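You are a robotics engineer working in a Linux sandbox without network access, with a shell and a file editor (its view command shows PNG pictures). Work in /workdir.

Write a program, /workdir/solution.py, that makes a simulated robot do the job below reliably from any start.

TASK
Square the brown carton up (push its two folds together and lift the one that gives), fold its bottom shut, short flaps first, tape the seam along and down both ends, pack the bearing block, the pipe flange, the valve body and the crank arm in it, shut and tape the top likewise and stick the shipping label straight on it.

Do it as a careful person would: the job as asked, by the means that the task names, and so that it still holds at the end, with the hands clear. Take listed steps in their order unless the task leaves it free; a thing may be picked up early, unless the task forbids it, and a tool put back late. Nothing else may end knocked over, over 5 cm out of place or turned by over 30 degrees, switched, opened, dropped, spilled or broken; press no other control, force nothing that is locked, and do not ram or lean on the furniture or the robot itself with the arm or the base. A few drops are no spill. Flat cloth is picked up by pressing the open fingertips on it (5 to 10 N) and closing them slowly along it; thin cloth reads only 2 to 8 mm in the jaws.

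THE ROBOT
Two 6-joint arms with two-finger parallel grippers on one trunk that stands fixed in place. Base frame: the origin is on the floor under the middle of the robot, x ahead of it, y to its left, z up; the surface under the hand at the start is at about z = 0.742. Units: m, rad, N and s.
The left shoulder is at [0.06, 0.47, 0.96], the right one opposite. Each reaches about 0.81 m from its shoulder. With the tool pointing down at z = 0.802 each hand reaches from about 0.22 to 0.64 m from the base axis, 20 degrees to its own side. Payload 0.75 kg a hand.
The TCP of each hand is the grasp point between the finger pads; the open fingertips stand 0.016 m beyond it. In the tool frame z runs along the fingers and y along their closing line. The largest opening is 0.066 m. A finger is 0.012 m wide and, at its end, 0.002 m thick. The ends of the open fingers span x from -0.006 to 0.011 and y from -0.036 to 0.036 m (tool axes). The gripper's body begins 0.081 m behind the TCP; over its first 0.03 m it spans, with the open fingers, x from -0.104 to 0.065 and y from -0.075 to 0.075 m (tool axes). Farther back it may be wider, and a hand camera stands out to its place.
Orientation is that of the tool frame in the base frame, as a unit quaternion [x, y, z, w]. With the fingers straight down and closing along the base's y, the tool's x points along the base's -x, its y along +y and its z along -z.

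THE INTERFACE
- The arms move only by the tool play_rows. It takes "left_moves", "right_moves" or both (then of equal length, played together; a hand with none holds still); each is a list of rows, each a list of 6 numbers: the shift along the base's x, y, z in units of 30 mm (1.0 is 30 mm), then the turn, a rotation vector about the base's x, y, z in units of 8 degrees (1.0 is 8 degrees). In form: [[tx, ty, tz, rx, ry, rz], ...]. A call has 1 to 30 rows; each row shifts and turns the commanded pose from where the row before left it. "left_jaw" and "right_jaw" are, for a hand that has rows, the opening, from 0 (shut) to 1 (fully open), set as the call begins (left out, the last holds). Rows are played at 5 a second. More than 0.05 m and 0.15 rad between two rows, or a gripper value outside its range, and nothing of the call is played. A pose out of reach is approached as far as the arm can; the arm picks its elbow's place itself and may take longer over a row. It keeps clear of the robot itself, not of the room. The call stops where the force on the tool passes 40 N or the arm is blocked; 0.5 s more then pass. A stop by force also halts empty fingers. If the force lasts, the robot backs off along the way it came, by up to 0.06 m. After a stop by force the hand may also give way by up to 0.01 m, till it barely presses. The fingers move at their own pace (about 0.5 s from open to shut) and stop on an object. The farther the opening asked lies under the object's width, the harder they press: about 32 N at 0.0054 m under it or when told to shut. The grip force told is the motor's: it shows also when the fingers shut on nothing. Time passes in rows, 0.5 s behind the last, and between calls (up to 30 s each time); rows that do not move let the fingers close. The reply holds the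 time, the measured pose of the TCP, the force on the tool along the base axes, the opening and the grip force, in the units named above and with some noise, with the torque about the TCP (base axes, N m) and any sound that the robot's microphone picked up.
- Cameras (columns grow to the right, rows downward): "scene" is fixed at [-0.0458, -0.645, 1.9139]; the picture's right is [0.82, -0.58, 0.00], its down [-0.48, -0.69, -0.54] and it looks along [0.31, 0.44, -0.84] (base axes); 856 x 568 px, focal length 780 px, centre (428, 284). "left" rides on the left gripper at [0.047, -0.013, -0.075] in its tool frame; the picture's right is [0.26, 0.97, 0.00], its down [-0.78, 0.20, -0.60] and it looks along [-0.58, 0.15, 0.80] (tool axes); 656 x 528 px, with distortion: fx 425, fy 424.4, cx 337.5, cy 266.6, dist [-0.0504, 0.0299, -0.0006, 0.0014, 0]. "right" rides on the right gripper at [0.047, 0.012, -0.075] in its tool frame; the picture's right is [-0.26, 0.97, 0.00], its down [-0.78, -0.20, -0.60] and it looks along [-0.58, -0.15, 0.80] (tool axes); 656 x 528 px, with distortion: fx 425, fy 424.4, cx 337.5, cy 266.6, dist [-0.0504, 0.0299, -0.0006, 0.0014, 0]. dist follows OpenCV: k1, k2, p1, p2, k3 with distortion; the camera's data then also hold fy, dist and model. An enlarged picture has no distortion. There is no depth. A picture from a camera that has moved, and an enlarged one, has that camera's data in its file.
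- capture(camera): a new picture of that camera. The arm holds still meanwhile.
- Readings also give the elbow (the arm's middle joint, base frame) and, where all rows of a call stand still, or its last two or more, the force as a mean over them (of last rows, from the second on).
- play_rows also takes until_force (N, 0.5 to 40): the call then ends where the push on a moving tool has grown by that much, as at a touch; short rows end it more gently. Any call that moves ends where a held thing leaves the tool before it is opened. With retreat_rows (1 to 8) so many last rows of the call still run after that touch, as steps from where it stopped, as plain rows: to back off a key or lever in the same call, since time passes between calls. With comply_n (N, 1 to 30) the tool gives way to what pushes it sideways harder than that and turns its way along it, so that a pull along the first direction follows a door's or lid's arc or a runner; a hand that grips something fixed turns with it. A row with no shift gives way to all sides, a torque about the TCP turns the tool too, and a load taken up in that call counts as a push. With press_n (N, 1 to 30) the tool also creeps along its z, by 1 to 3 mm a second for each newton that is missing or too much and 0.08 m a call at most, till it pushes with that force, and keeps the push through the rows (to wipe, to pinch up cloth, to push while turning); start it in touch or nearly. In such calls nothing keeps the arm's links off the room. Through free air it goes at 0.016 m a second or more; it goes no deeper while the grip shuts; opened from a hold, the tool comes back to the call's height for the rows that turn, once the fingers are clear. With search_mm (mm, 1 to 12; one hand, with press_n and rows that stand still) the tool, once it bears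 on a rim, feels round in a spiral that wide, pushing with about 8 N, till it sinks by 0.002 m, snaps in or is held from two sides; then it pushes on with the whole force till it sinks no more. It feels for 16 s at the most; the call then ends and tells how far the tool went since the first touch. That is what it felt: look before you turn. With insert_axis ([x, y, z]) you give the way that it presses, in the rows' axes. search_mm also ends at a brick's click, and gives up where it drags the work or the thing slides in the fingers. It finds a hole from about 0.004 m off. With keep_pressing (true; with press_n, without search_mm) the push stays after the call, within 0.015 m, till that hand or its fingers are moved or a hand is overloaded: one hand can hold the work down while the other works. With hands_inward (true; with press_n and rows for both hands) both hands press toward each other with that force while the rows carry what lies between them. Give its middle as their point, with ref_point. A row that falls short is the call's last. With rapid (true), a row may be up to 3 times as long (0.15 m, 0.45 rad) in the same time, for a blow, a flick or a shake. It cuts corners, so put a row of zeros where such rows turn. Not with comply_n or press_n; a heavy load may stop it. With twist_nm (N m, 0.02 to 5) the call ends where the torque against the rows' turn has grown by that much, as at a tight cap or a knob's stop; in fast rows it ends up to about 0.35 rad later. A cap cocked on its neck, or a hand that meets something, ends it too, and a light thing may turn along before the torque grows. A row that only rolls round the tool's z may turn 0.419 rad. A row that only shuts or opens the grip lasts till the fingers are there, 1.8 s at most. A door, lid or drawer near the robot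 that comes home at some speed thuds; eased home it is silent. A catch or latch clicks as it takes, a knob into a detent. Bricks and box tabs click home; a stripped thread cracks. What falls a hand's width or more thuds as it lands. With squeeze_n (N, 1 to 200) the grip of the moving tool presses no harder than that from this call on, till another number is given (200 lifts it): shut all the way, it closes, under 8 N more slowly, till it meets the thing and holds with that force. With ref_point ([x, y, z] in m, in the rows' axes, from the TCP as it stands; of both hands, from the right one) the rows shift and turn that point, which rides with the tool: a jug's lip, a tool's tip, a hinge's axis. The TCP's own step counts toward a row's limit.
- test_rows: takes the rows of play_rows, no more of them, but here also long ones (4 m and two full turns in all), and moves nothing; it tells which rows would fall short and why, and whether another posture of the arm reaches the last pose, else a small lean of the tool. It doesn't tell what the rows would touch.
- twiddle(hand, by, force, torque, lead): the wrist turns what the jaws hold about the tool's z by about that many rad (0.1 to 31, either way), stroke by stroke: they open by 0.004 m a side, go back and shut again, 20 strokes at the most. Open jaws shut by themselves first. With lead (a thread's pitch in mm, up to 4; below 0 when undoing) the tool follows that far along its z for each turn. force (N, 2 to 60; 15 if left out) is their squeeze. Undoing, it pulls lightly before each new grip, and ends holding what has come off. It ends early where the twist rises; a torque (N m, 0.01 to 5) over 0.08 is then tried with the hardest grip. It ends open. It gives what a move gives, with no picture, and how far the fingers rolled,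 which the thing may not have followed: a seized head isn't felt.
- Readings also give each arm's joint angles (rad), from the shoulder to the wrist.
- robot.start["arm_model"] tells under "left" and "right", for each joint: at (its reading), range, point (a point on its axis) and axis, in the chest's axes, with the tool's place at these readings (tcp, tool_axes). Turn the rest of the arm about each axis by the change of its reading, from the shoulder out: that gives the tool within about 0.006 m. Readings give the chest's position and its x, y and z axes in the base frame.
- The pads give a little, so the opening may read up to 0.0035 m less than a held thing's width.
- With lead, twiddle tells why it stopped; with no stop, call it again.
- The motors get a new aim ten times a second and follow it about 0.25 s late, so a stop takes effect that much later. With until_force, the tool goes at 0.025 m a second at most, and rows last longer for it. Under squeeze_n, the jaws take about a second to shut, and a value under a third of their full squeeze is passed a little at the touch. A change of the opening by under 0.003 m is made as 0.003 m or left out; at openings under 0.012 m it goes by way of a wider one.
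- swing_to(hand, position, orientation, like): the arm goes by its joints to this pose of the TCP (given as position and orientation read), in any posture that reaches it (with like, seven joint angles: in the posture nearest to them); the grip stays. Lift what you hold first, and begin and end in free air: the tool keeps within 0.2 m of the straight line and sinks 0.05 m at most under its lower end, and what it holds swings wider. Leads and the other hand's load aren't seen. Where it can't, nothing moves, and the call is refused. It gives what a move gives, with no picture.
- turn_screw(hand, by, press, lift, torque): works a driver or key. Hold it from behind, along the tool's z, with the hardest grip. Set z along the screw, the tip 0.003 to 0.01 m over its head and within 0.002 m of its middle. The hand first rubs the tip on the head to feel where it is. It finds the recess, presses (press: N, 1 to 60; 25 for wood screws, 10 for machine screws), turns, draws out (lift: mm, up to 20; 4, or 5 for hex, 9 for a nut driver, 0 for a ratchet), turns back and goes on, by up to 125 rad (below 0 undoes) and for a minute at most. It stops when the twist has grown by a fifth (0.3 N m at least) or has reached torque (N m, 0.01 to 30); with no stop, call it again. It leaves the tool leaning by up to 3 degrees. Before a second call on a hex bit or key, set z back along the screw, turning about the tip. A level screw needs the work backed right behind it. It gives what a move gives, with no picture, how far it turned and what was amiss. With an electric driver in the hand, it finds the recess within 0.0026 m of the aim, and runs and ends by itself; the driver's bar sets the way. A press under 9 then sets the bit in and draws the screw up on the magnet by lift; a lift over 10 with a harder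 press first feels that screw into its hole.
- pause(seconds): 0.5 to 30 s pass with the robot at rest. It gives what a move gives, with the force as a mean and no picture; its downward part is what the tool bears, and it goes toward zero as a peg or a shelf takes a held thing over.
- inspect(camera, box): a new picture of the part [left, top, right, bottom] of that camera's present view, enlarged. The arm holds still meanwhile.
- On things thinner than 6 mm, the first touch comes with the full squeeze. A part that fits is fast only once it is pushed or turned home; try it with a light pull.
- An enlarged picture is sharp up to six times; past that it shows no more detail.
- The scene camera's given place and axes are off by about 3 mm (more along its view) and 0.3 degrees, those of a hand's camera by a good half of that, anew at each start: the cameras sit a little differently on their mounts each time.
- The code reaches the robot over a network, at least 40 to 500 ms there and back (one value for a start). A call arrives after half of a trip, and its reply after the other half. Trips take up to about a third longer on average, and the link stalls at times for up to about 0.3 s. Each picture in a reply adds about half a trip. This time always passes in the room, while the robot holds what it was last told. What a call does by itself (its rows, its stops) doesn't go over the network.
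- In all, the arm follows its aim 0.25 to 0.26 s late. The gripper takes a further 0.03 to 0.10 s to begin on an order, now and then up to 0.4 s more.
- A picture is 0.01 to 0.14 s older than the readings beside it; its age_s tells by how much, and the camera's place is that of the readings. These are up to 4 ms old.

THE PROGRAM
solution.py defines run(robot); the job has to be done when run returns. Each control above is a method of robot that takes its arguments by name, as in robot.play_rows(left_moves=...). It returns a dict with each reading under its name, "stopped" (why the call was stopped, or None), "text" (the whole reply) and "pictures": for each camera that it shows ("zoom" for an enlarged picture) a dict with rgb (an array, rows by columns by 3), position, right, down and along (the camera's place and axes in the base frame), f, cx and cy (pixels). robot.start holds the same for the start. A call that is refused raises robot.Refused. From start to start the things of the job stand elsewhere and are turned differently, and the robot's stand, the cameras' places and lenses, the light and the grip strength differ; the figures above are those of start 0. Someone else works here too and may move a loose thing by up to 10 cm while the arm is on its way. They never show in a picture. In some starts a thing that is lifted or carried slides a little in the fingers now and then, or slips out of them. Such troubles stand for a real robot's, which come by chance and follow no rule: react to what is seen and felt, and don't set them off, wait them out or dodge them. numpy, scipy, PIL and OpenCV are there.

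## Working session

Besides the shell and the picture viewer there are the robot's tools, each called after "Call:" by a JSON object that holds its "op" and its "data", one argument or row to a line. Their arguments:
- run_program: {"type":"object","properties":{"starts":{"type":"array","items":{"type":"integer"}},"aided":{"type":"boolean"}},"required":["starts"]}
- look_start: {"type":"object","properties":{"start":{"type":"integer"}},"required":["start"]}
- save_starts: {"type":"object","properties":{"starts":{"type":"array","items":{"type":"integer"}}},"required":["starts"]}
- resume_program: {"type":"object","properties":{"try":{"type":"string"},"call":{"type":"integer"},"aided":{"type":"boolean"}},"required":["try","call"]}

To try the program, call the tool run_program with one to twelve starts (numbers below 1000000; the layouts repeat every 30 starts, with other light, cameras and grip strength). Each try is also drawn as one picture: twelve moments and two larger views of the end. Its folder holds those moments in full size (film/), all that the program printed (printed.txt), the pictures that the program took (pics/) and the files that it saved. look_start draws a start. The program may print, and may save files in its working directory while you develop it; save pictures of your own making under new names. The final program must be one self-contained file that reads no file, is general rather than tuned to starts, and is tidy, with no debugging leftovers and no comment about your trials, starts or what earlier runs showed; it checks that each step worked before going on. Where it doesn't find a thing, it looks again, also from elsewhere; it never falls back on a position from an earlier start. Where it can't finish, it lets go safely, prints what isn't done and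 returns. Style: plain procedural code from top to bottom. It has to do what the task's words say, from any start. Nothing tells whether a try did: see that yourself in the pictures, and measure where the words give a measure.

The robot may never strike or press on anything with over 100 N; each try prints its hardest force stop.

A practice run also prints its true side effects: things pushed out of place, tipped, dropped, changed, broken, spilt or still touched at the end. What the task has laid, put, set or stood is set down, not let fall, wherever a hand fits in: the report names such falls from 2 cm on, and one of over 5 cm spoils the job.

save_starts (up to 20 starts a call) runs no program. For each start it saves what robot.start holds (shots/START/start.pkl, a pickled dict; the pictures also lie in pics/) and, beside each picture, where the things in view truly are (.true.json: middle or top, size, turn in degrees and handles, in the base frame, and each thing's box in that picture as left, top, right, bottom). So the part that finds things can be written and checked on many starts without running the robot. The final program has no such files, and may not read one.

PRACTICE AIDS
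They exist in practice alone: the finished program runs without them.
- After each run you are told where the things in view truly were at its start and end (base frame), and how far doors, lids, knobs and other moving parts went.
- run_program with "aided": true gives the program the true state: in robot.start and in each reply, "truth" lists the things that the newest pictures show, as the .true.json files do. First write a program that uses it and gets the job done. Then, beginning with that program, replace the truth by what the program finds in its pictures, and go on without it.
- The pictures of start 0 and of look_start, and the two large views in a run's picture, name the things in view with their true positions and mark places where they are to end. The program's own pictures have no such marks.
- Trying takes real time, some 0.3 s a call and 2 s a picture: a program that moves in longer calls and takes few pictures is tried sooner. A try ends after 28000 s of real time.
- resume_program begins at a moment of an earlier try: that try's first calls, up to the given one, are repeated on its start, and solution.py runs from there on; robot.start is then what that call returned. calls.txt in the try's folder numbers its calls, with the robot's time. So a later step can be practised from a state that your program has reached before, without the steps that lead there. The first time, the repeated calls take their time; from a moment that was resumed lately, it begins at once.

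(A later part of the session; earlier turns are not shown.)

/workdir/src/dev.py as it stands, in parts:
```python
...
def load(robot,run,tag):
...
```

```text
truly, at the end (base frame, m): brown carton middle [0.384, 0.05, 0.794], turned -26.0 degrees; shipping label middle [0.37, 0.01, 0.847], turned -116.0 degrees; label feeder middle [0.492, 0.358, 0.777], turned -88.0 degrees; brown carton back wall middle [0.321, -0.09, 0.794], turned to 91.5 degrees (shut 90.0, open 0.0); brown carton back top flap middle [0.338, -0.056, 0.845], turned to 89.9 degrees (shut 90.0, open 0.0); red tape gun middle [0.551, -0.361, 0.769], turned -8.0 degrees; brown carton right top flap middle [0.419, -0.053, 0.841], turned to 90.0 degrees (shut 90.0, open 0.0); brown carton left top flap middle [0.287, 0.012, 0.841], turned to 90.0 degrees (shut 90.0, open 0.0); brown carton left wall middle [0.252, 0.028, 0.794], turned to 88.5 degrees (shut 90.0, open 0.0); brown carton front top flap middle [0.368, 0.015, 0.845], turned to 90.3 degrees (shut 90.0, open 0.0); brown carton right wall middle [0.453, -0.069, 0.794], turned to 88.5 degrees (shut 90.0, open 0.0)
truly, parts that move: brown carton back bottom flap turns from 90 (shut) to 0 (open) degrees: 0 at the start, -0.2 to 90.3 on the way, 90 at the end; brown carton back wall turns from 90 (shut) to 0 (open) degrees: 178 at the start, 45 to 178 on the way, 91.5 at the end; brown carton front bottom flap turns from 90 (shut) to 0 (open) degrees: 0 at the start, 0 to 90.3 on the way, 90 at the end; brown carton left bottom flap turns from 90 (shut) to 0 (open) degrees: 0 at the start, 0 to 143.7 on the way, 89.7 at the end; brown carton left wall turns from 90 (shut) to 0 (open) degrees: 2 at the start, 2 to 135 on the way, 88.5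 at the end; brown carton back top flap turns from 90 (shut) to 0 (open) degrees: 0 at the start, -81.6 to 90.3 on the way, 89.9 at the end; brown carton front top flap turns from 90 (shut) to 0 (open) degrees: 0 at the start, -83.1 to 90.3 on the way, 90.3 at the end; brown carton left top flap turns from 90 (shut) to 0 (open) degrees: 0 at the start, 0 to 144.9 on the way, 90 at the end

start 1052: the program ran to its end; ended at 1522 s after 896 calls; force stops 0; side effects: none; picture: runs/124_start1052/film.png
truly, at the start (base frame, m): brown carton middle [0.43, 0.025, 0.744], turned -90.0 degrees; bearing block middle [0.435, 0.369, 0.754], turned -28.0 degrees; brown carton inside top [0.385, 0.025, 0.82], turned -90.0 degrees; pipe flange middle [0.273, -0.281, 0.757], turned -61.0 degrees; valve body middle [0.286, 0.367, 0.757], turned -24.0 degrees; crank arm middle [0.311, -0.532, 0.752], turned -16.0 degrees; shipping label middle [0.45, 0.26, 0.815], turned -90.0 degrees; label feeder middle [0.476, 0.26, 0.777], turned -90.0 degrees; brown carton back bottom flap middle [0.341, -0.125, 0.753], turned to 0.0 degrees (shut 90.0, open 0.0); brown carton right bottom flap middle [0.345, -0.16, 0.746], turned to -0.0 degrees (shut 90.0, open 0.0); brown carton left bottom flap middle [0.345, 0.06, 0.75], turned to 0.0 degrees (shut 90.0, open 0.0); brown carton left wall middle [0.43, 0.06, 0.75], turned to 2.0 degrees (shut 90.0, open 0.0); brown carton back wall middle [0.43, -0.125, 0.753], turned to 178.0 degrees (shut 90.0, open 0.0); brown carton right wall middle [0.43, -0.16, 0.746], turned to 2.0 degrees (shut 90.0, open 0.0); brown carton front bottom flap middle [0.341, 0.025, 0.744], turned to 0.0 degrees (shut 90.0, open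 0.0); brown carton left top flap middle [0.515, 0.06, 0.75], turned to 0.0 degrees (shut 90.0, open 0.0)
truly, at the end (base frame, m): brown carton middle [0.377, 0.021, 0.794], turned -29.0 degrees; shipping label middle [0.359, -0.016, 0.847], turned -119.0 degrees; label feeder middle [0.474, 0.262, 0.777], turned -92.0 degrees; brown carton back wall middle [0.307, -0.116, 0.794], turned to 92.1 degrees (shut 90.0, open 0.0); red tape gun middle [0.514, -0.364, 0.769], turned 30.0 degrees; brown carton back top flap middle [0.325, -0.082, 0.845], turned to 89.8 degrees (shut 90.0, open 0.0); brown carton right top flap middle [0.406, -0.084, 0.84], turned to 91.0 degrees (shut 90.0, open 0.0); brown carton right wall middle [0.44, -0.102, 0.794], turned to 87.9 degrees (shut 90.0, open 0.0); brown carton left top flap middle [0.278, -0.011, 0.841], turned to 90.0 degrees (shut 90.0, open 0.0); brown carton front top flap middle [0.358, -0.012, 0.845], turned to 90.3 degrees (shut 90.0, open 0.0); brown carton left wall middle [0.244, 0.007, 0.794], turned to 87.9 degrees (shut 90.0, open 0.0)
truly, parts that move: brown carton back bottom flap turns from 90 (shut) to 0 (open) degrees: 0 at the start, 0 to 90.3 on the way, 90 at the end; brown carton right bottom flap turns from 90 (shut) to 0 (open) degrees: -0 at the start, -0 to 146.3 on the way, 89.7 at the end; brown carton left bottom flap turns from 90 (shut) to 0 (open) degrees: 0 at the start, 0 to 140.8 on the way, 89.7 at the end; brown carton left wall turns from 90 (shut) to 0 (open) degrees: 2 at the start, 2 to 135 on the way, 87.9 at the end; brown carton back wall turns from 90 (shut) to 0 (open) degrees: 178 at the start, 45 to 178 on the way, 92.1 at the end; brown carton right wall turns from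 90 (shut) to 0 (open) degrees: 2 at the start, 2 to 135 on the way, 87.9 at the end; brown carton front bottom flap turns from 90 (shut) to 0 (open) degrees: 0 at the start, 0 to 90.3 on the way, 90 at the end; brown carton left top flap turns from 90 (shut) to 0 (open) degrees: 0 at the start, 0 to 138.7 on the way, 90 at the end

start 1065: the program ran to its end; ended at 1282 s after 853 calls; force stops 0; side effects: none; picture: runs/124_start1065/film.png
truly, at the start (base frame, m): brown carton middle [0.404, -0.089, 0.744], turned -55.0 degrees; bearing block middle [0.323, 0.258, 0.754], turned 107.0 degrees; brown carton inside top [0.367, -0.114, 0.82], turned -55.0 degrees; pipe flange middle [0.304, -0.331, 0.756], turned 169.0 degrees; valve body middle [0.486, 0.381, 0.757], turned 149.0 degrees; crank arm middle [0.332, -0.436, 0.752], turned 93.0 degrees; shipping label middle [0.405, 0.26, 0.815], turned -92.0 degrees; brown carton back bottom flap middle [0.418, -0.262, 0.753], turned to 0.0 degrees (shut 90.0, open 0.0); brown carton front bottom flap middle [0.331, -0.14, 0.744], turned to 0.0 degrees (shut 90.0, open 0.0); brown carton left bottom flap middle [0.314, -0.109, 0.75], turned to 0.0 degrees (shut 90.0, open 0.0); brown carton back wall middle [0.49, -0.211, 0.753], turned to 178.0 degrees (shut 90.0, open 0.0); brown carton left wall middle [0.383, -0.06, 0.75], turned to 2.0 degrees (shut 90.0, open 0.0); brown carton back top flap middle [0.563, -0.16, 0.753], turned to 0.0 degrees (shut 90.0, open 0.0); brown carton front top flap middle [0.476, -0.037, 0.744], turned to 0.0 degrees (shut 90.0, open 0.0); brown carton left top flap middle [0.453, -0.011, 0.75], turned to 0.0 degrees (shut 90.0, open 0.0); red tape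 gun middle [0.532, -0.377, 0.769], turned 13.0 degrees
truly, at the end (base frame, m): brown carton middle [0.379, 0.041, 0.794], turned -22.0 degrees; shipping label middle [0.369, 0.001, 0.847], turned -112.0 degrees; label feeder middle [0.431, 0.259, 0.777], turned -92.0 degrees; red tape gun middle [0.53, -0.358, 0.769], turned 28.0 degrees; brown carton back wall middle [0.326, -0.103, 0.794], turned to 91.7 degrees (shut 90.0, open 0.0); brown carton back top flap middle [0.341, -0.068, 0.845], turned to 89.9 degrees (shut 90.0, open 0.0); brown carton right top flap middle [0.421, -0.059, 0.841], turned to 90.0 degrees (shut 90.0, open 0.0); brown carton left top flap middle [0.285, -0.003, 0.841], turned to 90.0 degrees (shut 90.0, open 0.0); brown carton right wall middle [0.457, -0.073, 0.794], turned to 88.3 degrees (shut 90.0, open 0.0); brown carton front top flap middle [0.365, 0.005, 0.845], turned to 90.3 degrees (shut 90.0, open 0.0); brown carton left wall middle [0.249, 0.01, 0.794], turned to 88.3 degrees (shut 90.0, open 0.0)
truly, parts that move: brown carton back bottom flap turns from 90 (shut) to 0 (open) degrees: 0 at the start, -1 to 90.4 on the way, 90 at the end; brown carton front bottom flap turns from 90 (shut) to 0 (open) degrees: 0 at the start, -0.7 to 90.3 on the way, 90 at the end; brown carton left bottom flap turns from 90 (shut) to 0 (open) degrees: 0 at the start, 0 to 150.2 on the way, 89.7 at the end; brown carton back wall turns from 90 (shut) to 0 (open) degrees: 178 at the start, 45 to 178 on the way, 91.7 at the end; brown carton left wall turns from 90 (shut) to 0 (open) degrees: 2 at the start, 2 to 135 on the way, 88.3 at the end; brown carton back top flap turns from 90 (shut) to 0 (open) degrees: 0 at the start,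 -80.8 to 90.3 on the way, 89.9 at the end; brown carton front top flap turns from 90 (shut) to 0 (open) degrees: 0 at the start, -84.1 to 90.3 on the way, 90.3 at the end; brown carton left top flap turns from 90 (shut) to 0 (open) degrees: 0 at the start, 0 to 138.6 on the way, 90 at the end

start 1069: the program ran to its end; ended at 1336 s after 874 calls; force stops 0; side effects: none; picture: runs/124_start1069/film.png
truly, at the start (base frame, m): brown carton middle [0.43, 0.075, 0.744], turned -90.0 degrees; bearing block middle [0.3, 0.312, 0.754], turned -170.0 degrees; brown carton inside top [0.385, 0.075, 0.82], turned -90.0 degrees; pipe flange middle [0.315, -0.28, 0.756], turned -94.0 degrees; valve body middle [0.292, 0.485, 0.757], turned 31.0 degrees; crank arm middle [0.296, -0.436, 0.752], turned 48.0 degrees; shipping label middle [0.45, 0.31, 0.815], turned -90.0 degrees; brown carton back bottom flap middle [0.341, -0.075, 0.753], turned to 0.0 degrees (shut 90.0, open 0.0); brown carton back wall middle [0.43, -0.075, 0.753], turned to 178.0 degrees (shut 90.0, open 0.0); brown carton back top flap middle [0.519, -0.075, 0.753], turned to 0.0 degrees (shut 90.0, open 0.0); brown carton front bottom flap middle [0.341, 0.075, 0.744], turned to 0.0 degrees (shut 90.0, open 0.0); label feeder middle [0.476, 0.31, 0.777], turned -90.0 degrees; brown carton left bottom flap middle [0.345, 0.11, 0.75], turned to 0.0 degrees (shut 90.0, open 0.0); brown carton left wall middle [0.43, 0.11, 0.75], turned to 2.0 degrees (shut 90.0, open 0.0); brown carton front top flap middle [0.519, 0.075, 0.744], turned to 0.0 degrees (shut 90.0, open 0.0); brown carton left top flap middle [0.515, 0.11, 0.75], turned to 0.0 degrees (shut 90.0, open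 0.0)
truly, at the end (base frame, m): brown carton middle [0.374, 0.038, 0.794], turned -23.0 degrees; shipping label middle [0.365, 0.001, 0.847], turned -113.0 degrees; label feeder middle [0.476, 0.31, 0.777], turned -90.0 degrees; red tape gun middle [0.518, -0.333, 0.769], turned 0.0 degrees; brown carton back wall middle [0.318, -0.105, 0.794], turned to 92.0 degrees (shut 90.0, open 0.0); brown carton back top flap middle [0.333, -0.07, 0.845], turned to 89.8 degrees (shut 90.0, open 0.0); brown carton right top flap middle [0.413, -0.063, 0.838], turned to 94.9 degrees (shut 90.0, open 0.0); brown carton right wall middle [0.448, -0.078, 0.794], turned to 88.0 degrees (shut 90.0, open 0.0); brown carton left top flap middle [0.279, -0.003, 0.841], turned to 90.0 degrees (shut 90.0, open 0.0); brown carton front top flap middle [0.359, 0.003, 0.845], turned to 90.3 degrees (shut 90.0, open 0.0); brown carton left wall middle [0.243, 0.011, 0.794], turned to 88.0 degrees (shut 90.0, open 0.0)
truly, parts that move: brown carton back bottom flap turns from 90 (shut) to 0 (open) degrees: 0 at the start, 0 to 90.4 on the way, 90 at the end; brown carton back wall turns from 90 (shut) to 0 (open) degrees: 178 at the start, 45 to 178 on the way, 92 at the end; brown carton back top flap turns from 90 (shut) to 0 (open) degrees: 0 at the start, -81.2 to 90.5 on the way, 89.8 at the end; brown carton front bottom flap turns from 90 (shut) to 0 (open) degrees: 0 at the start, 0 to 90.3 on the way, 90 at the end; brown carton left bottom flap turns from 90 (shut) to 0 (open) degrees: 0 at the start, 0 to 150.7 on the way, 89.7 at the end; brown carton left wall turns from 90 (shut) to 0 (open) degrees: 2 at the start, 2 to 135 on the way, 88 at the end; brown carton front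 top flap turns from 90 (shut) to 0 (open) degrees: 0 at the start, -82.3 to 90.4 on the way, 90.3 at the end; brown carton left top flap turns from 90 (shut) to 0 (open) degrees: 0 at the start, 0 to 138.6 on the way, 90 at the end

start 7: the program ran to its end; ended at 1466 s after 904 calls; force stops 0; side effects: none; picture: runs/124_start7/film.png
truly, at the start (base frame, m): brown carton middle [0.488, 0.025, 0.744], turned -101.0 degrees; bearing block middle [0.414, 0.215, 0.754], turned -1.0 degrees; brown carton inside top [0.444, 0.034, 0.82], turned -101.0 degrees; pipe flange middle [0.358, -0.292, 0.757], turned 63.0 degrees; crank arm middle [0.371, -0.409, 0.752], turned -62.0 degrees; shipping label middle [0.511, 0.274, 0.815], turned -88.0 degrees; brown carton back bottom flap middle [0.373, -0.106, 0.753], turned to 0.0 degrees (shut 90.0, open 0.0); brown carton right bottom flap middle [0.371, -0.141, 0.746], turned to -0.0 degrees (shut 90.0, open 0.0); brown carton back wall middle [0.46, -0.122, 0.753], turned to 178.0 degrees (shut 90.0, open 0.0); brown carton right wall middle [0.454, -0.157, 0.746], turned to 2.0 degrees (shut 90.0, open 0.0); brown carton left bottom flap middle [0.411, 0.076, 0.75], turned to 0.0 degrees (shut 90.0, open 0.0); brown carton front bottom flap middle [0.401, 0.042, 0.744], turned to 0.0 degrees (shut 90.0, open 0.0); brown carton back top flap middle [0.548, -0.138, 0.753], turned to 0.0 degrees (shut 90.0, open 0.0); brown carton right top flap middle [0.537, -0.172, 0.746], turned to -0.0 degrees (shut 90.0, open 0.0); brown carton left wall middle [0.495, 0.06, 0.75], turned to 2.0 degrees (shut 90.0, open 0.0); label feeder middle [0.537, 0.275, 0.777], turned -88.0 degrees
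truly, at the end (base frame, m): brown carton middle [0.421, 0.051, 0.794], turned -23.0 degrees; shipping label middle [0.408, 0.014, 0.847], turned -113.0 degrees; label feeder middle [0.537, 0.275, 0.777], turned -88.0 degrees; brown carton back wall middle [0.365, -0.092, 0.794], turned to 92.2 degrees (shut 90.0, open 0.0); brown carton back top flap middle [0.38, -0.057, 0.845], turned to 89.7 degrees (shut 90.0, open 0.0); red tape gun middle [0.584, -0.387, 0.769], turned 26.0 degrees; brown carton left top flap middle [0.326, 0.009, 0.841], turned to 90.0 degrees (shut 90.0, open 0.0); brown carton right top flap middle [0.46, -0.051, 0.841], turned to 90.0 degrees (shut 90.0, open 0.0); brown carton left wall middle [0.29, 0.023, 0.794], turned to 87.8 degrees (shut 90.0, open 0.0); brown carton front top flap middle [0.406, 0.016, 0.845], turned to 90.3 degrees (shut 90.0, open 0.0)
truly, parts that move: brown carton back bottom flap turns from 90 (shut) to 0 (open) degrees: 0 at the start, 0 to 90.3 on the way, 90 at the end; brown carton right bottom flap turns from 90 (shut) to 0 (open) degrees: -0 at the start, -0 to 147.5 on the way, 89.7 at the end; brown carton back wall turns from 90 (shut) to 0 (open) degrees: 178 at the start, 45 to 178 on the way, 92.2 at the end; brown carton right wall turns from 90 (shut) to 0 (open) degrees: 2 at the start, 2 to 135 on the way, 87.8 at the end; brown carton left bottom flap turns from 90 (shut) to 0 (open) degrees: 0 at the start, 0 to 141.2 on the way, 89.7 at the end; brown carton front bottom flap turns from 90 (shut) to 0 (open) degrees: 0 at the start, -0.4 to 90.3 on the way, 90 at the end; brown carton back top flap turns from 90 (shut) to 0 (open) degrees: 0 at the start, -79 to 90.3 on the way, 89.7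 at the end; brown carton right top flap turns from 90 (shut) to 0 (open) degrees: -0 at the start, -0 to 146.1 on the way, 90 at the end

start 1012: the program ran to its end; ended at 1477 s after 827 calls; force stops 0; side effects: none; picture: runs/124_start1012/film.png
truly, at the start (base frame, m): brown carton middle [0.415, 0.032, 0.744], turned -88.0 degrees; bearing block middle [0.253, 0.259, 0.754], turned -123.0 degrees; brown carton inside top [0.37, 0.031, 0.82], turned -88.0 degrees; pipe flange middle [0.241, -0.305, 0.756], turned -159.0 degrees; valve body middle [0.29, 0.429, 0.757], turned 100.0 degrees; shipping label middle [0.4, 0.31, 0.815], turned -90.0 degrees; brown carton back bottom flap middle [0.33, -0.12, 0.753], turned to 0.0 degrees (shut 90.0, open 0.0); brown carton back wall middle [0.419, -0.118, 0.753], turned to 178.0 degrees (shut 90.0, open 0.0); brown carton front bottom flap middle [0.326, 0.03, 0.744], turned to 0.0 degrees (shut 90.0, open 0.0); brown carton left bottom flap middle [0.329, 0.065, 0.75], turned to 0.0 degrees (shut 90.0, open 0.0); brown carton left wall middle [0.414, 0.067, 0.75], turned to 2.0 degrees (shut 90.0, open 0.0); brown carton back top flap middle [0.508, -0.115, 0.753], turned to 0.0 degrees (shut 90.0, open 0.0); label feeder middle [0.426, 0.31, 0.777], turned -90.0 degrees; brown carton front top flap middle [0.504, 0.035, 0.744], turned to 0.0 degrees (shut 90.0, open 0.0); brown carton left top flap middle [0.499, 0.07, 0.75], turned to 0.0 degrees (shut 90.0, open 0.0); red tape gun middle [0.469, -0.326, 0.769], turned 10.0 degrees
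truly, at the end (base frame, m): brown carton middle [0.378, 0.037, 0.794], turned -27.0 degrees; shipping label middle [0.363, -0.003, 0.847], turned -117.0 degrees; label feeder middle [0.426, 0.31, 0.777], turned -90.0 degrees; red tape gun middle [0.482, -0.332, 0.769], turned -1.0 degrees; brown carton back wall middle [0.313, -0.103, 0.794], turned to 92.0 degrees (shut 90.0, open 0.0); brown carton back top flap middle [0.33, -0.069, 0.845], turned to 89.9 degrees (shut 90.0, open 0.0); brown carton right top flap middle [0.41, -0.067, 0.841], turned to 90.0 degrees (shut 90.0, open 0.0); brown carton right wall middle [0.445, -0.084, 0.794], turned to 88.0 degrees (shut 90.0, open 0.0); brown carton left top flap middle [0.28, 0.001, 0.841], turned to 90.0 degrees (shut 90.0, open 0.0); brown carton left wall middle [0.245, 0.018, 0.794], turned to 88.0 degrees (shut 90.0, open 0.0); brown carton front top flap middle [0.36, 0.003, 0.845], turned to 90.3 degrees (shut 90.0, open 0.0)
truly, parts that move: brown carton back bottom flap turns from 90 (shut) to 0 (open) degrees: 0 at the start, 0 to 90.3 on the way, 90 at the end; brown carton back wall turns from 90 (shut) to 0 (open) degrees: 178 at the start, 45 to 178 on the way, 92 at the end; brown carton front bottom flap turns from 90 (shut) to 0 (open) degrees: 0 at the start, 0 to 90.3 on the way, 90 at the end; brown carton left bottom flap turns from 90 (shut) to 0 (open) degrees: 0 at the start, 0 to 145.5 on the way, 89.7 at the end; brown carton left wall turns from 90 (shut) to 0 (open) degrees: 2 at the start, 2 to 135 on the way, 88 at the end; brown carton back top flap turns from 90 (shut) to 0 (open) degrees: 0 at the start, -81.2 to 90.3 on the way, 89.9 at the end; brown carton front top flap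 turns from 90 (shut) to 0 (open) degrees: 0 at the start, -81 to 90.3 on the way, 90.3 at the end; brown carton left top flap turns from 90 (shut) to 0 (open) degrees: 0 at the start, 0 to 138.6 on the way, 90 at the end
```

```bash
cd /workdir && cp -r src tools/src_124 && cp /tmp/built.py tools/built_124.py && for d in runs/124_start*; do echo "== $d $(cat $d/printed.txt | tr '\n' '|' | cut -c1-200)"; grep -h "^!!\|^NEAR\|^slide\|posture differs\|^odd" $d/log.txt | cut -c1-150; grep -h "^tape \[" $d/log.txt | python3 -c "
import sys,json
for l in sys.stdin:
    v=json.loads(l[5:].replace('nan','NaN')); print('   tape',''.join('?' if x!=x else str(min(9,max(0,int(x*10)))) for x in v),end='')
print()"; done; python3 - <<'EOF'
import pickle
L=pickle.load(open('/workdir/tools/layouts.pkl','rb'))
for s,e in((124,(.459,-.358,31)),(1000,(.589,-.401,-12)),(1076,(.555,-.412,-13)),(14,(.522,-.34,-1)),(1037,(.483,-.362,2)),(1093,(.591,-.372,-8)),(1032,(.551,-.361,-8)),(1052,(.514,-.364,30)),(1065,(.53,-.358,28)),(1069,(.518,-.333,0)),(7,(.584,-.387,26)),(1012,(.482,-.332,-1))):
    g=L[s%30].get('red tape gun'); print(s,e,g and (g['centre'],g['yaw']))
EOF
```

```text
== runs/124_start1000 
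   tape 434788888899997777   tape ???00000000000??00   tape 766788888888987665
== runs/124_start1012 
   tape 444899988888777888   tape ???0000000000??000   tape 765777776777776655
== runs/124_start1032 
   tape 554777777777777888   tape ???00000000000?000   tape 766777777777777666
== runs/124_start1037 
odd right hand out of reach, approached as far as the arm can: row 1 (row 1: joint 6 at its end (1 is at the shoulder); short by 0.009 m and 0.017 rad
odd left hand out of reach, approached as far as the arm can: row 5 (row 5: the arm would meet the robot's body; short by 0.004 m and 0.0 rad)
   tape 444899999888788766   tape ???0000000000?????   tape 655999988887888653
== runs/124_start1052 
slide bearing block [0.0, 0.0, -1.0] 0.0151 [17.5, 30.3109, 0.0]
odd left hand out of reach, approached as far as the arm can: row 7 (row 7: the arm would meet the robot's body; short by 0.004 m and 0.0 rad)
   tape 444777777777777888   tape ???0000000000?????   tape 655889999999976665
== runs/124_start1065 
slide bearing block [0.4695, 0.0, -0.8829] 0.0118 [-12.1554, 68.9365, 0.0]
   tape 554677777777777877   tape ???00000000000????   tape 776777777777777787
== runs/124_start1069 
   tape 554577777778878887   tape ???0000000000?????   tape 666767777777776665
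== runs/124_start1076 
   tape ?44777777777778887   tape ???00000000000????   tape 666777777777777776
== runs/124_start1093 
   tape 434677777777775877   tape ???00000000000??00   tape 766999989999998676
== runs/124_start124 
   tape 444777777777879876   tape ???000000000000???   tape 665888888999899653
== runs/124_start14 
odd left hand out of reach, approached as far as the arm can: row 6 (row 6: the arm would meet the robot's body; short by 0.004 m and 0.0 rad)
   tape 655777777788778877   tape ???0000000000?????   tape 876777777788786767
== runs/124_start7 
   tape 433777777777776767   tape ???00000000000????   tape 665777777777777566
124 (0.459, -0.358, 31) None
1000 (0.589, -0.401, -12) None
1076 (0.555, -0.412, -13) ([0.552, -0.399, 0.769], 2.0)
14 (0.522, -0.34, -1) None
1037 (0.483, -0.362, 2) None
1093 (0.591, -0.372, -8) None
1032 (0.551, -0.361, -8) None
1052 (0.514, -0.364, 30) None
1065 (0.53, -0.358, 28) None
1069 (0.518, -0.333, 0) None
7 (0.584, -0.387, 26) None
1012 (0.482, -0.332, -1) None
```

```bash
cd /workdir && for d in runs/124_start*; do echo "$d $(grep -h '^spot tape gun' $d/log.txt | python3 -c "
import sys,re,json
o=[]
for l in sys.stdin:
    v=json.loads(re.findall(r'\[[^\]]*\]',l)[0]); s=l.split(']')[1].split()
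    if float(s[0])+float(s[1])>1.35: o.append('%.3f %.3f %.0f'%(v[0],v[1],v[2]*57.3))
print(' | '.join(o))")"; done; sed -n 92,355p src/gun.py | cut -c1-230
```

```text
runs/124_start1000 0.584 -0.392 3 | 0.585 -0.392 3 | 0.589 -0.402 -12 | 0.589 -0.402 -12 | 0.590 -0.401 -12
runs/124_start1012 0.472 -0.326 9 | 0.472 -0.326 9 | 0.482 -0.332 -2 | 0.482 -0.332 -2 | 0.486 -0.333 -2
runs/124_start1032 0.552 -0.358 3 | 0.553 -0.356 3 | 0.556 -0.363 -7 | 0.555 -0.362 -7 | 0.559 -0.360 -9
runs/124_start1037 0.494 -0.348 6 | 0.493 -0.348 6 | 0.491 -0.350 -1 | 0.491 -0.350 -1 | 0.485 -0.362 3
runs/124_start1052 0.522 -0.376 9 | 0.520 -0.378 9 | 0.512 -0.365 29 | 0.511 -0.366 29 | 0.515 -0.364 29
runs/124_start1065 0.530 -0.374 13 | 0.530 -0.375 13 | 0.523 -0.361 29 | 0.523 -0.362 29 | 0.527 -0.356 27
runs/124_start1069 0.516 -0.328 9 | 0.517 -0.328 9 | 0.515 -0.334 1 | 0.517 -0.335 1 | 0.514 -0.335 -1
runs/124_start1076 0.554 -0.402 3 | 0.553 -0.404 3 | 0.557 -0.416 -14 | 0.557 -0.416 -12 | 0.557 -0.416 -14
runs/124_start1093 0.586 -0.368 8 | 0.585 -0.369 8 | 0.585 -0.377 -7 | 0.585 -0.377 -7 | 0.585 -0.382 -9
runs/124_start124 0.472 -0.366 19 | 0.472 -0.366 19 | 0.466 -0.356 27 | 0.466 -0.355 27 | 0.466 -0.356 31
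runs/124_start14 0.516 -0.326 9 | 0.518 -0.326 9 | 0.521 -0.336 -2 | 0.521 -0.335 -2 | 0.521 -0.340 -1
runs/124_start7 0.590 -0.396 8 | 0.589 -0.397 8 | 0.580 -0.388 24 | 0.581 -0.387 24 | 0.583 -0.389 26
def take_gun(S):
    """Pinch the handle lightly and raise it, so that the gun swings in the jaws; then grip hard, stand it up and lift it."""
    for _ in range(4):
        before = S["things"]["tape gun"]
        S["gun's place"] = find_thing(S, "tape gun", 0.34) @ inv(before) @ S["gun's place"]
        G = lying_gun(S)
        T = within_wrist(G, GUN_PINCH) @ gun_grip(0)
        travel(S, right=shifted(T, 0.07 * EZ), jaws={"right": 0.055}, floor=0.85)
        go(S, "right", shifted(T, 0.035 * EZ), step=0.015)
        settle(S, "right")
        if seen_below(S, "tape gun") is not None:
            go(S, "right", T, step=0.012)
            settle(S, "right", tries=2)
            set_jaw(S, "right", 0.0, 7, squeeze_n=20)
        if holds(S, "right", HANDLE_WIDTH):
            poses = [raised_gun(within_wrist(G, GUN_PINCH, s * 12 * DEG), s * 62 * DEG) @ gun_grip(min(s * 62 * DEG, DROOP))
                     for s in np.linspace(0, 1, 10)[1:]]
            note("raise", ease("right", poses)[0])
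            S["grip"], S["load"]["right"] = gun_grip(DROOP), (TIP, 0.7 * GUN_WEIGHT)
            go(S, "right", poses[:5], step=0.012)
            set_jaw(S, "right", 0.0, 2, squeeze_n=200)
            go(S, "right", poses[5:], step=0.015)
            peek(S, "stood")
            carry_gun(S, S["grip"])
            go(S, "right", shifted(poses[-1], 0.05 * EZ), step=0.015)
            if holds(S, "right", HANDLE_WIDTH):
                return
        touched = width(S, "right") < 0.045
        let_go_of_gun(S)
        if touched:
            find_thing(S, "tape gun", 0.34)
    raise Trouble("the tape gun doesn't stay in the hand")


def lay_gun_down(S):
    """The nose comes down first; then the handle, which swings back in the jaws."""
    G, S["push"]["right"] = within_wrist(lying_gun(S), GUN_PINCH), np.zeros(3)
    travel(S, right=eased("right", shifted(raised_gun(G, 62 * DEG) @ S["grip"], 0.09 * EZ)), floor=seam_frame(S["box"])[2, 3] + GUN_HEADROOM)
    grip = check_grip(S)
    poses = [raised_gun(G, s * 55 * DEG) @ turned(grip, EY * droop_of(grip) * max(0.0, 1 - s / 0.7), at(grip, TIP)) for s in np.linspace(1, 0, 8)]
    note("lay", ease("right", poses)[0])
    go(S, "right", shifted(poses[0], 0.03 * EZ), step=0.02)
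    settle(S, "right", within=0.004)
    peek(S, "nose")
    go(S, "right", poses[0], step=0.01)
    S["load"]["right"] = (TIP, 0.5 * GUN_WEIGHT)
    go(S, "right", poses[1:-1], step=0.012)
    S["load"]["right"] = (TIP, 0.0)
    go(S, "right", [poses[-1]] * 3, step=0.008)
    note("laid", lag(S, "right") * 1000)
    peek(S, "laid")
    let_go_of_gun(S)


def straighten_gun(S):
    """Where the gun has come to lie askew, slide it back to its place by its handle."""
    for _ in range(2):
        frame, goal = find_thing(S, "tape gun", 0.34), S["gun's place"]
        note("gun off", gap(frame, goal)[0], gap(frame, goal)[1] / DEG)
        if np.all(np.less(gap(frame, goal), (0.03, 21 * DEG))):
            return
        grips = [tip_pose(GUN_PINCH - GUN_NOSE[2] * EZ, ry(-lean * DEG) @ axes(-EZ, EY)) for lean in (0, 15, 30)]
        grip = best_of(grips, lambda grip: ease("right", [frame @ grip, goal @ grip])[0] / 0.5)[0]
        travel(S, right=shifted(frame @ grip, 0.07 * EZ), jaws={"right": 0.055}, floor=0.85)
        go(S, "right", shifted(frame @ grip, 0.035 * EZ), step=0.015)
        settle(S, "right")
        go(S, "right", frame @ grip, step=0.012)
        set_jaw(S, "right", 0.0, 5)
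        go(S, "right", [goal @ grip] * 3, step=0.008, turn=0.06)
        let_go_of_gun(S)


# ---------------------------------------------------------------- taping

END, OFF_FACE, ROLL_STEP = LENGTH / 2 + BOARD, 0.012, 0.009
# For each face: the way and strength of the push, the roller's first and last place in the seam's frame, the gun's lean
# at these, how often the roll rasps on the way, which it does once for each two centimetres of tape, and how far the gun gives.
FAR_WALL = {"into": EX, "press": 3.1,
            "first": vec(-END - ROLLER_RADIUS, 0, -0.0465), "last": vec(-END - ROLLER_RADIUS, 0, -0.008),
            "leans": (0, -3), "rasps": 3, "give": 0.016}
TOP = {"into": -EZ, "press": 4.3,
       "first": vec(0.006 - END, 0, ROLLER_RADIUS), "last": vec(END - 0.009, 0, ROLLER_RADIUS),
       "leans": (-3, -9), "rasps": 12, "give": 0.005}
NEAR_WALL = {"into": -EX, "press": 2.95,
             "first": vec(END + ROLLER_RADIUS, 0, -0.011), "last": vec(END + ROLLER_RADIUS, 0, -0.060),
             "leans": (-77, -69), "rasps": 3, "give": 0.005}


def seam_frame(box):
    """Frame on the middle of the shut carton's top, with x along the seam towards the robot."""
    return pose((*box["place"][:2], middle_frame(box)[2, 3] + HALF_LONG + BOARD / 2), rz(box["place"][2] + np.pi / 2))


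def heard(S, sound):
    return any(sound in line for line in S["reply"]["text"].split("\n") if line.startswith("heard"))


def roller_at(S, tape):
    """Where the roller is by the joints: along the seam, beside it and over the top."""
    return at(inv(tape["frame"]), at(tool(S, "right"), S["point"]["right"]))


def taping_pose(S, tape, place, lean):
    """The tool with the roller at a place in the seam's frame and the handle trailing by the lean."""
    R = np.column_stack([-EZ, -EX, EY]) @ rz(-lean * DEG)
    return tape["frame"] @ pose(place + tape["aside"] * EY - R @ ROLLER, R) @ S["grip"]


def check_grip(S):
    rest(S)
    grip = fit_grip(S, S["grip"])
    if grip is None:
        let_go_of_gun(S)
        raise Trouble("the tape gun has slipped out of the hand")
    carry_gun(S, grip)
    return grip


def roll_to(S, tape, places, lean, push=np.zeros(3), step=0.007):
    """Take the roller through places with a push, both in the seam's frame."""
    S["push"]["right"] = tape["frame"][:3, :3] @ push
    go(S, "right", [taping_pose(S, tape, place, a) for place, a in zip(np.atleast_2d(places), np.resize(lean, 9))], step=step, turn=9 * step)
    note("r %d %d %d L%d P %.1f %.1f lag %.0f %.0f %.0f" % (*(np.atleast_2d(places)[-1] + tape["aside"] * EY) * 1000, np.ravel(lean)[-1], *push[::2], *(np.atleast_2d(places)[-1] + tape["aside"] * EY - roller_at(S, tape)) * 1000), 


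def spot_on(face, way, off=0.0):
    """The roller's place and the gun's lean some way along a face."""
    share = way / np.linalg.norm(face["last"] - face["first"])
    place = face["first"] + share * (face["last"] - face["first"]) - off * face["into"]
    return place, face["leans"][0] + share * (face["leans"][1] - face["leans"][0])


def bear_on(S, tape, face, drag=0.0):
    """Bring the roller to its place on the face. The aim follows what the gun gives, so that the push stays as asked.

    Returns how far the roller trails."""
    (place, lean), ahead = spot_on(face, tape["way"], -tape["depth"]), unit(face["last"] - face["first"])
    roll_to(S, tape, place + tape["trim"] * EY, lean, tape["press"] * face["into"] + drag * ahead)
    behind = place + tape["aside"] * EY - roller_at(S, tape)
    tape["depth"] = np.clip(tape["depth"] - 0.9 * behind @ face["into"], -0.008, face["give"] + 0.016)
    tape["trim"] = np.clip(tape["trim"] + 0.5 * behind[1], -0.012, 0.012)
    return behind @ ahead


def set_roller(S, tape, face, press):
    """From free air, bring the roller to bear on a face, harder and harder till the roll rasps. Returns the sounds heard."""
    sounds = set()
    check_grip(S)
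    roll_to(S, tape, *spot_on(face, tape["way"], OFF_FACE))
    settle(S, "right")
    roll_to(S, tape, *spot_on(face, tape["way"]), 0.4 * press * face["into"])
    tape.update(trim=0.0, depth=face["give"], press=press)
    for more in (0.0, 0.0, 0.25, 0.25 * (tape["rasps"] == 0), 0.25 * (tape["rasps"] == 0)):
        sounds |= {sound for sound in ("rip", "snap") if heard(S, sound)}
        if "rip" in sounds:
            break
        tape["press"] += more
        bear_on(S, tape, face)
    return sounds | {sound for sound in ("rip", "snap") if heard(S, sound)}


def roll_on(S, tape, face, until):
    """Roll while the tape comes off, and return whether it did all the way.

    At the foot of a wall it may snap on the other seam's tape."""
    drag = 0.6 * (face is not TOP)
    while tape["way"] < until and tape["rasps"] < face["rasps"]:
        tape["way"] = min(tape["way"] + ROLL_STEP, until)
        behind = bear_on(S, tape, face, drag)
        drag = np.clip(drag + 90 * behind, -1.0, 4.0)
        if heard(S, "snap") and face is FAR_WALL and tape["rasps"] == 1 and tape["way"] < 0.02:
            tape["laid"] = tape["way"] - behind - 0.005
            continue
        if heard(S, "snap") and heard(S, "rip") and face is NEAR_WALL and tape["way"] > 0.04:
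            return True
        if heard(S, "snap") or tape["way"] - behind - tape["laid"] > 0.033 and not heard(S, "rip"):
            return False
        if heard(S, "rip"):
            tape["laid"], tape["rasps"] = tape["way"] - behind, tape["rasps"] + 1
    return tape["rasps"] == face["rasps"] or until - tape["laid"] < (0.024 if face is TOP else 0.012)


def tape_face(S, tape, face, share=1.0):
    """Roll the tape on over a face, or on from where it stopped.

    Where the roll falls silent, go back and try again, also to one side. On a wall two rasps may run into one,
    so a single missing one is tried for only once."""
    bearing = tape["face"] is face
    if not bearing:
        tape.update(face=face, way=0.0, laid=0.0, rasps=0)
    for aside, more in ((0, 0), (0, 0.2), (-0.011, 0.2), (0.011, 0.2), (-0.022, 0.4), (0.022, 0.4)):
        if more or not bearing:
            tape["aside"] = aside
            sounds = set_roller(S, tape, face, face["press"] + more)
            if tape["rasps"] == 0 and "rip" in sounds:
                tape["rasps"] = 1
            elif sounds:
                tape["rasps"] = max(tape["rasps"] - 1, 1)
        if tape["rasps"] > 0 and roll_on(S, tape, face, share * np.linalg.norm(face["last"] - face["first"])):
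            return
        if more and face is not TOP and tape["rasps"] == face["rasps"] - 1:
            return
        back = tape["laid"] + 0.003
        roll_to(S, tape, *zip(spot_on(face, tape["way"], OFF_FACE), spot_on(face, back, OFF_FACE)))
        tape["way"] = back
    raise Trouble("the tape doesn't come off the roll")


def round_edge(S, tape, after):
    """In free air from the end of one face to the start of the next."""
    (start, lean), (goal, next_lean) = spot_on(tape["face"], tape["way"], OFF_FACE), spot_on(after, 0.0, OFF_FACE)
    roll_to(S, tape, *spot_on(tape["face"], tape["way"], 0.002))
    roll_to(S, tape, [start, start + 0.85 * after["into"] * ((goal - start) @ after["into"]), goal], [lean, next_lean, next_lean], step=0.012)


def hold_beside_seam(S, frame):
    """The left hand gets out of the gun's way and holds the carton down by its left flap."""
    poses = [frame @ tip_pose(vec(-0.02, -0.056, 0), axes(vec(-np.sin(tilt) * np.sin(skew), np.sin(tilt) * np.cos(skew), -np.cos(tilt)), sense * EX))
             for tilt in (35 * DEG, 45 * DEG) for skew in (0, 20 * DEG) for sense in (1, -1)]
    T = best_of(poses, lambda T: ease("left", [T])[0] / 0.7)[0]
    lift_off(S, "left")
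    go(S, "left", [shifted(S["aim"]["left"], frame[:3, :3] @ away) for away in ((0.02, 0, 0.016), (0.03, -0.11, 0.016))], step=0.015)
    travel(S, left=shifted(T, frame[:3, :3] @ (0, -0.04, 0.03)), floor=frame[2, 3] + 0.03, jaws={"left": JAW})
    peek(S, "left off")
    go(S, "left", shifted(T, 0.012 * EZ))
    settle(S, "left")
    S["push"]["left"] = -14 * EZ
    go(S, "left", T, step=0.003)
    peek(S, "left on")


def cut_tape(S, tape):
    """Tipping the gun on the near wall brings its blade to the tape."""
    place = spot_on(NEAR_WALL, np.clip(tape["way"], 0.037, 0.045))[0]
    check_grip(S)
    for lean in (-62, -52, -46, -41, -36, -31):
        roll_to(S, tape, place - tape["depth"] * EX, lean, -2.3 * EX - 1.0 * EZ)
        if heard(S, "snap") and not heard(S, "rip"):
            break
    roll_to(S, tape, place + 0.035 * EX, lean)


def lay_tape(S, box):
    """Up the far wall, along the seam and down the near wall."""
    tape = {"frame": seam_frame(box), "face": None, "aside": 0.0}
    start = FAR_WALL["first"] - 0.022 * EX
    travel(S, right=taping_pose(S, tape, vec(start[0], 0.08, 0.035), 0), floor=tape["frame"][2, 3] + GUN_HEADROOM)
    check_grip(S)
    roll_to(S, tape, [start * vec(1, 0, 0), start], 0, step=0.015)
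    tape_face(S, tape, FAR_WALL)
    peek(S, "far")
    round_edge(S, tape, TOP)
    tape_face(S, tape, TOP, 0.55)
    peek(S, "middle")
    hold_beside_seam(S, tape["frame"])
    tape_face(S, tape, TOP)
    round_edge(S, tape, NEAR_WALL)
    peek(S, "edge")
    tape_face(S, tape, NEAR_WALL)
    peek(S, "near")
    cut_tape(S, tape)
    roll_to(S, tape, vec(0.15, 0.03, 0.05), -30, step=0.015)
    withdraw(S, "left")
    peek(S, "off")
```

```bash
cd /workdir && ls -d runs/1{07,09,14,15,17,18,24}_start* | wc -l; cat runs/1{07,09,14,15,17,18,24}_start*/printed.txt | sed 's/[0-9]\+/N/g' | cut -c1-130 | sort | uniq -c | sort -rn; grep -H "left the\|leaves\|slipped\|been moved" runs/*/printed.txt | cut -c1-170
```

```text
66
      7 the arms were stopped in row N (right hand): the force on the tool passed its limit at N N (the readings are from after the stop);
      4 the arms were stopped in row N (left hand): the force on the tool passed its limit at N N (the readings are from after the stop); 
      3 the tape doesn't come off the roll
      3 the label isn't in the jaws
      3 the bearing block can't be found
      3 the arms were stopped in row N (right hand): the held thing left the tool; the commanded pose is now the measured one
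      2 the fingers didn't get down into the carton
      2 the crank arm isn't in the jaws
      2 The carton is packed, taped and labelled.
      2 FAILED packed Trouble("the bearing block isn't in the carton")
      1 the tape gun has slipped out of the hand
      1 it found no way there; nothing moved
      1 FAILED tapeN Trouble("the long flaps don't shut")
      1 FAILED tapeN Trouble("the carton can't be made out")
      1 FAILED shortN Trouble("the short flaps don't stay in")
      1 FAILED seen Trouble("the flat carton can't be made out")
      1 FAILED label Trouble("the label isn't straight on the carton")
runs/083_start1/printed.txt:FAILED tape1 Trouble('the tape gun has slipped out of the hand')
runs/090_start1/printed.txt:FAILED tape1 Trouble('the tape gun has slipped out of the hand')
runs/099_start1/printed.txt:the arms were stopped in row 8 (right hand): the held thing left the tool; the commanded pose is now the measured one
runs/099_start1/printed.txt:the tape gun has slipped out of the hand
runs/105_start89/printed.txt:the valve body has been moved
runs/105_start89/printed.txt:the valve body has been moved
runs/105_start89/printed.txt:the valve body has been moved
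runs/105_start89/printed.txt:the valve body has been moved
runs/107_start69/printed.txt:the arms were stopped in row 9 (right hand): the held thing left the tool; the commanded pose is now the measured one
runs/107_start69/printed.txt:the tape gun has slipped out of the hand
runs/115_start110/printed.txt:the arms were stopped in row 10 (right hand): the held thing left the tool; the commanded pose is now the measured one
runs/115_start110/printed.txt:the arms were stopped in row 3 (right hand): the held thing left the tool; the commanded pose is now the measured one
```

View /workdir/runs/124_start124/film.png

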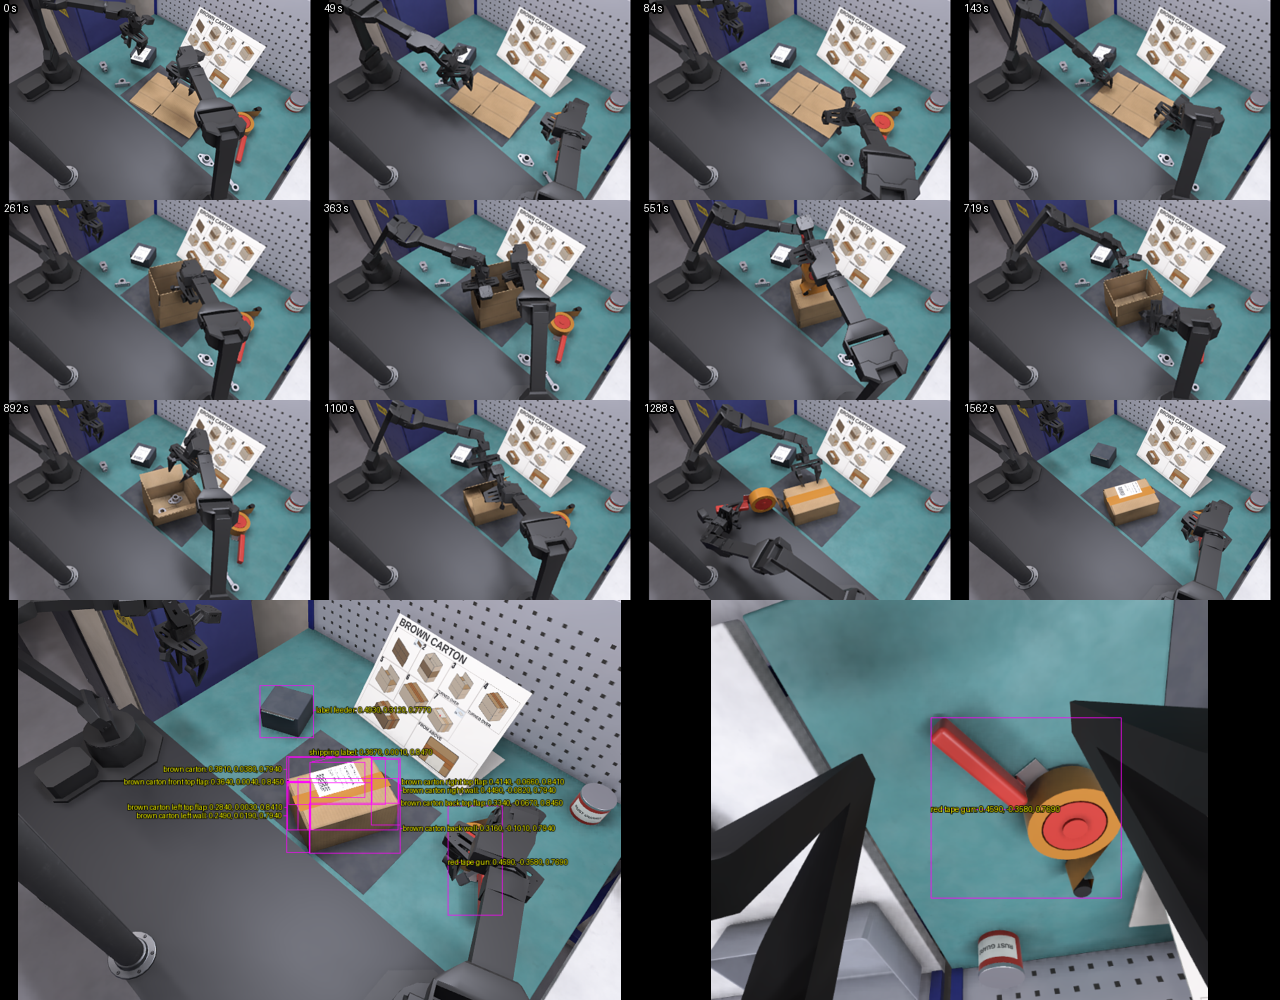

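```bash
cd /workdir && grep -n -B5 -A9 "^stopped" runs/115_start110/log.txt | grep -v "odd stops" | cut -c1-210; echo ------; grep -n -B4 -A8 "^stopped" runs/107_start69/log.txt | cut -c1-210; grep -h "^set down" runs/1{15,17,18,24}_start*/log.txt | python3 -c "
import sys,re,json,numpy as np
A=np.array([json.loads(re.findall(r'\[[^\]]*\]',l)[0]) for l in sys.stdin]);print(len(A),np.percentile(A[:,2],[0,1,5,50,95,99,100]))"
```

```text
146-long [0.402, 0.011, 0.868] 154.0 90 fbf=90 kbf=90 lbf=90 rbf=90
147-spot tape gun [0.5542, -0.3579, 0.0771] 0.8124 1.0
148-still there tape gun 0.6579 [0.0009, 0.0128]
149-raise 0.4283
150-odd stopped in row 10 (right hand): the held thing left the tool; the commanded pose is now the measured one
151:stopped stopped in row 10 (right hand): the held thing left the tool; the comm [['right', [0.4877, -0.3745, 0.8506], [-4.8978, 1.6766, 9.3172], [13.9229, 23.3194, 95.7985, -1.6043, 61.0773, -155.5007], [-5.
152-STOP [0.403, 0.01, 0.868] 154.0 90 fbf=89 kbf=89 lbf=90 rbf=90
153-!! trouble the arms were stopped in row 10 (right hand): the held thing left the tool; the commanded pose is now the measured one
154-anchor left [1.0, -2.0, 1.0, -1.0, -0.0, 0.0] None
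155-anchor right [1.0, 0.0, 2.0, 0.0, -1.0, -0.0] None
156-grip [9.121, 0.3321, 3.2912] [0.409, 4.6449, 2.282] 34.331 0.3894
157-lay 0.2702
158-nose [0.397, 0.011, 0.868] 154.0 90 fbf=53 kbf=53 lbf=89 rbf=89
159-laid [-9.6416, 5.2346, -0.5047, 4.2613, 0.963, 11.4621]
160-laid [0.397, 0.011, 0.868] 154.0 90 fbf=53 kbf=53 lbf=89 rbf=89
162-odd stopped in row 1 (right hand): the force on the tool passed its limit at 40 N (the readings are from after the stop); the commanded pose is now the measured one
163:stopped stopped in row 1 (right hand): the force on the tool passed its limit  [['right', [0.522, -0.3882, 0.7437], [-4.831, 7.9838, 10.492], [10.4851, 39.8206, 90.2981, 0.5157, 50.4203, -166.6161], [-0.2, 
164-STOP [0.397, 0.011, 0.868] 154.0 90 fbf=53 kbf=53 lbf=89 rbf=89
165-!! trouble the arms were stopped in row 1 (right hand): the force on the tool passed its limit at 40 N (the readings are from after the stop); the commanded pose is now the measured one
168-anchor left [1.0, -1.0, 1.0, -0.0, -0.0, 0.0] None
169-anchor right [1.0, 1.0, -3.0, 0.0, 0.0, 0.0] None
171-spot tape gun [0.565, -0.372, -0.124] 0.8275 1.0
172-gun off 0.0174 11.0772
--
572-set down [0.5009, -0.0994, -1.0955] [-0.5009, 0.0994, -3.9045, -2.532, 2.7876, -6.2331] 0.0301
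575-odd stopped in row 3 (right hand): the held thing left the tool; the commanded pose is now the measured one
576:stopped stopped in row 3 (right hand): the held thing left the tool; the comma [['right', [0.4169, -0.0245, 0.7825], [0.9053, -1.3737, 14.3608], [54.6029, 46.9825, 68.5258, -7.7922, 54.3164, -100.7833], [-0
577-STOP [0.392, 0.042, 0.795] -28.0 90 ftf=-44 ktf=-41
578-!! trouble the arms were stopped in row 3 (right hand): the held thing left the tool; the commanded pose is now the measured one
581-anchor left [-0.0, -0.0, -2.0, 0.0, 0.0, -0.0] None
582-anchor right [1.0, 0.0, -7.0, -1.0, 0.0, -0.0] None
584-shares [0.86]
585-carton is upright [0.3632, -0.0268] [62.5, 92.4, -41.4, 0.1, -42.6, 0.8] 0.86
------
385-spot tape gun [0.4792, -0.3444, -0.0378] 0.7673 1.0
386-still there tape gun 0.5721 [0.0012, 0.0055]
387-raise 0.4244
388-odd stopped in row 9 (right hand): the held thing left the tool; the commanded pose is now the measured one
389:stopped stopped in row 9 (right hand): the held thing left the tool; the comma [['right', [0.433, -0.3597, 0.8477], [-3.4347, -0.5077, 12.2902], [16.6158, 15.1261, 109.6068, 2.1199, 54.2018, -157.5061], [3.
390-STOP [0.377, 0.04, 0.794] -25.0 90 ftf=90 ktf=90 ltf=90 lw=89 rtf=96
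391-!! trouble the arms were stopped in row 9 (right hand): the held thing left the tool; the commanded pose is now the measured one
392-anchor left [1.0, -0.0, 0.0, 0.0, -1.0, 0.0] None
393-anchor right [0.0, 0.0, -4.0, -0.0, 0.0, -0.0] None
394-odd right hand out of reach, approached as far as the arm can: row 5 (row 5: joint 5 at its end (1 is at the shoulder); short by 0.016 m and 0.0 rad)
395-!! trouble the tape gun has slipped out of the hand
396-odd right hand out of reach, approached as far as the arm can: row 2 (row 2: joint 5 at its end (1 is at the shoulder); short by 0.011 m and 0.0 rad)
397-odd right hand out of reach, approached as far as the arm can: row 1 (row 1: joint 5 at its end (1 is at the shoulder); short by 0.016 m and 0.0 rad)
172 [-10.96      -8.927326  -7.817025  -1.8992     4.28775    8.881016
  10.1812  ]
```

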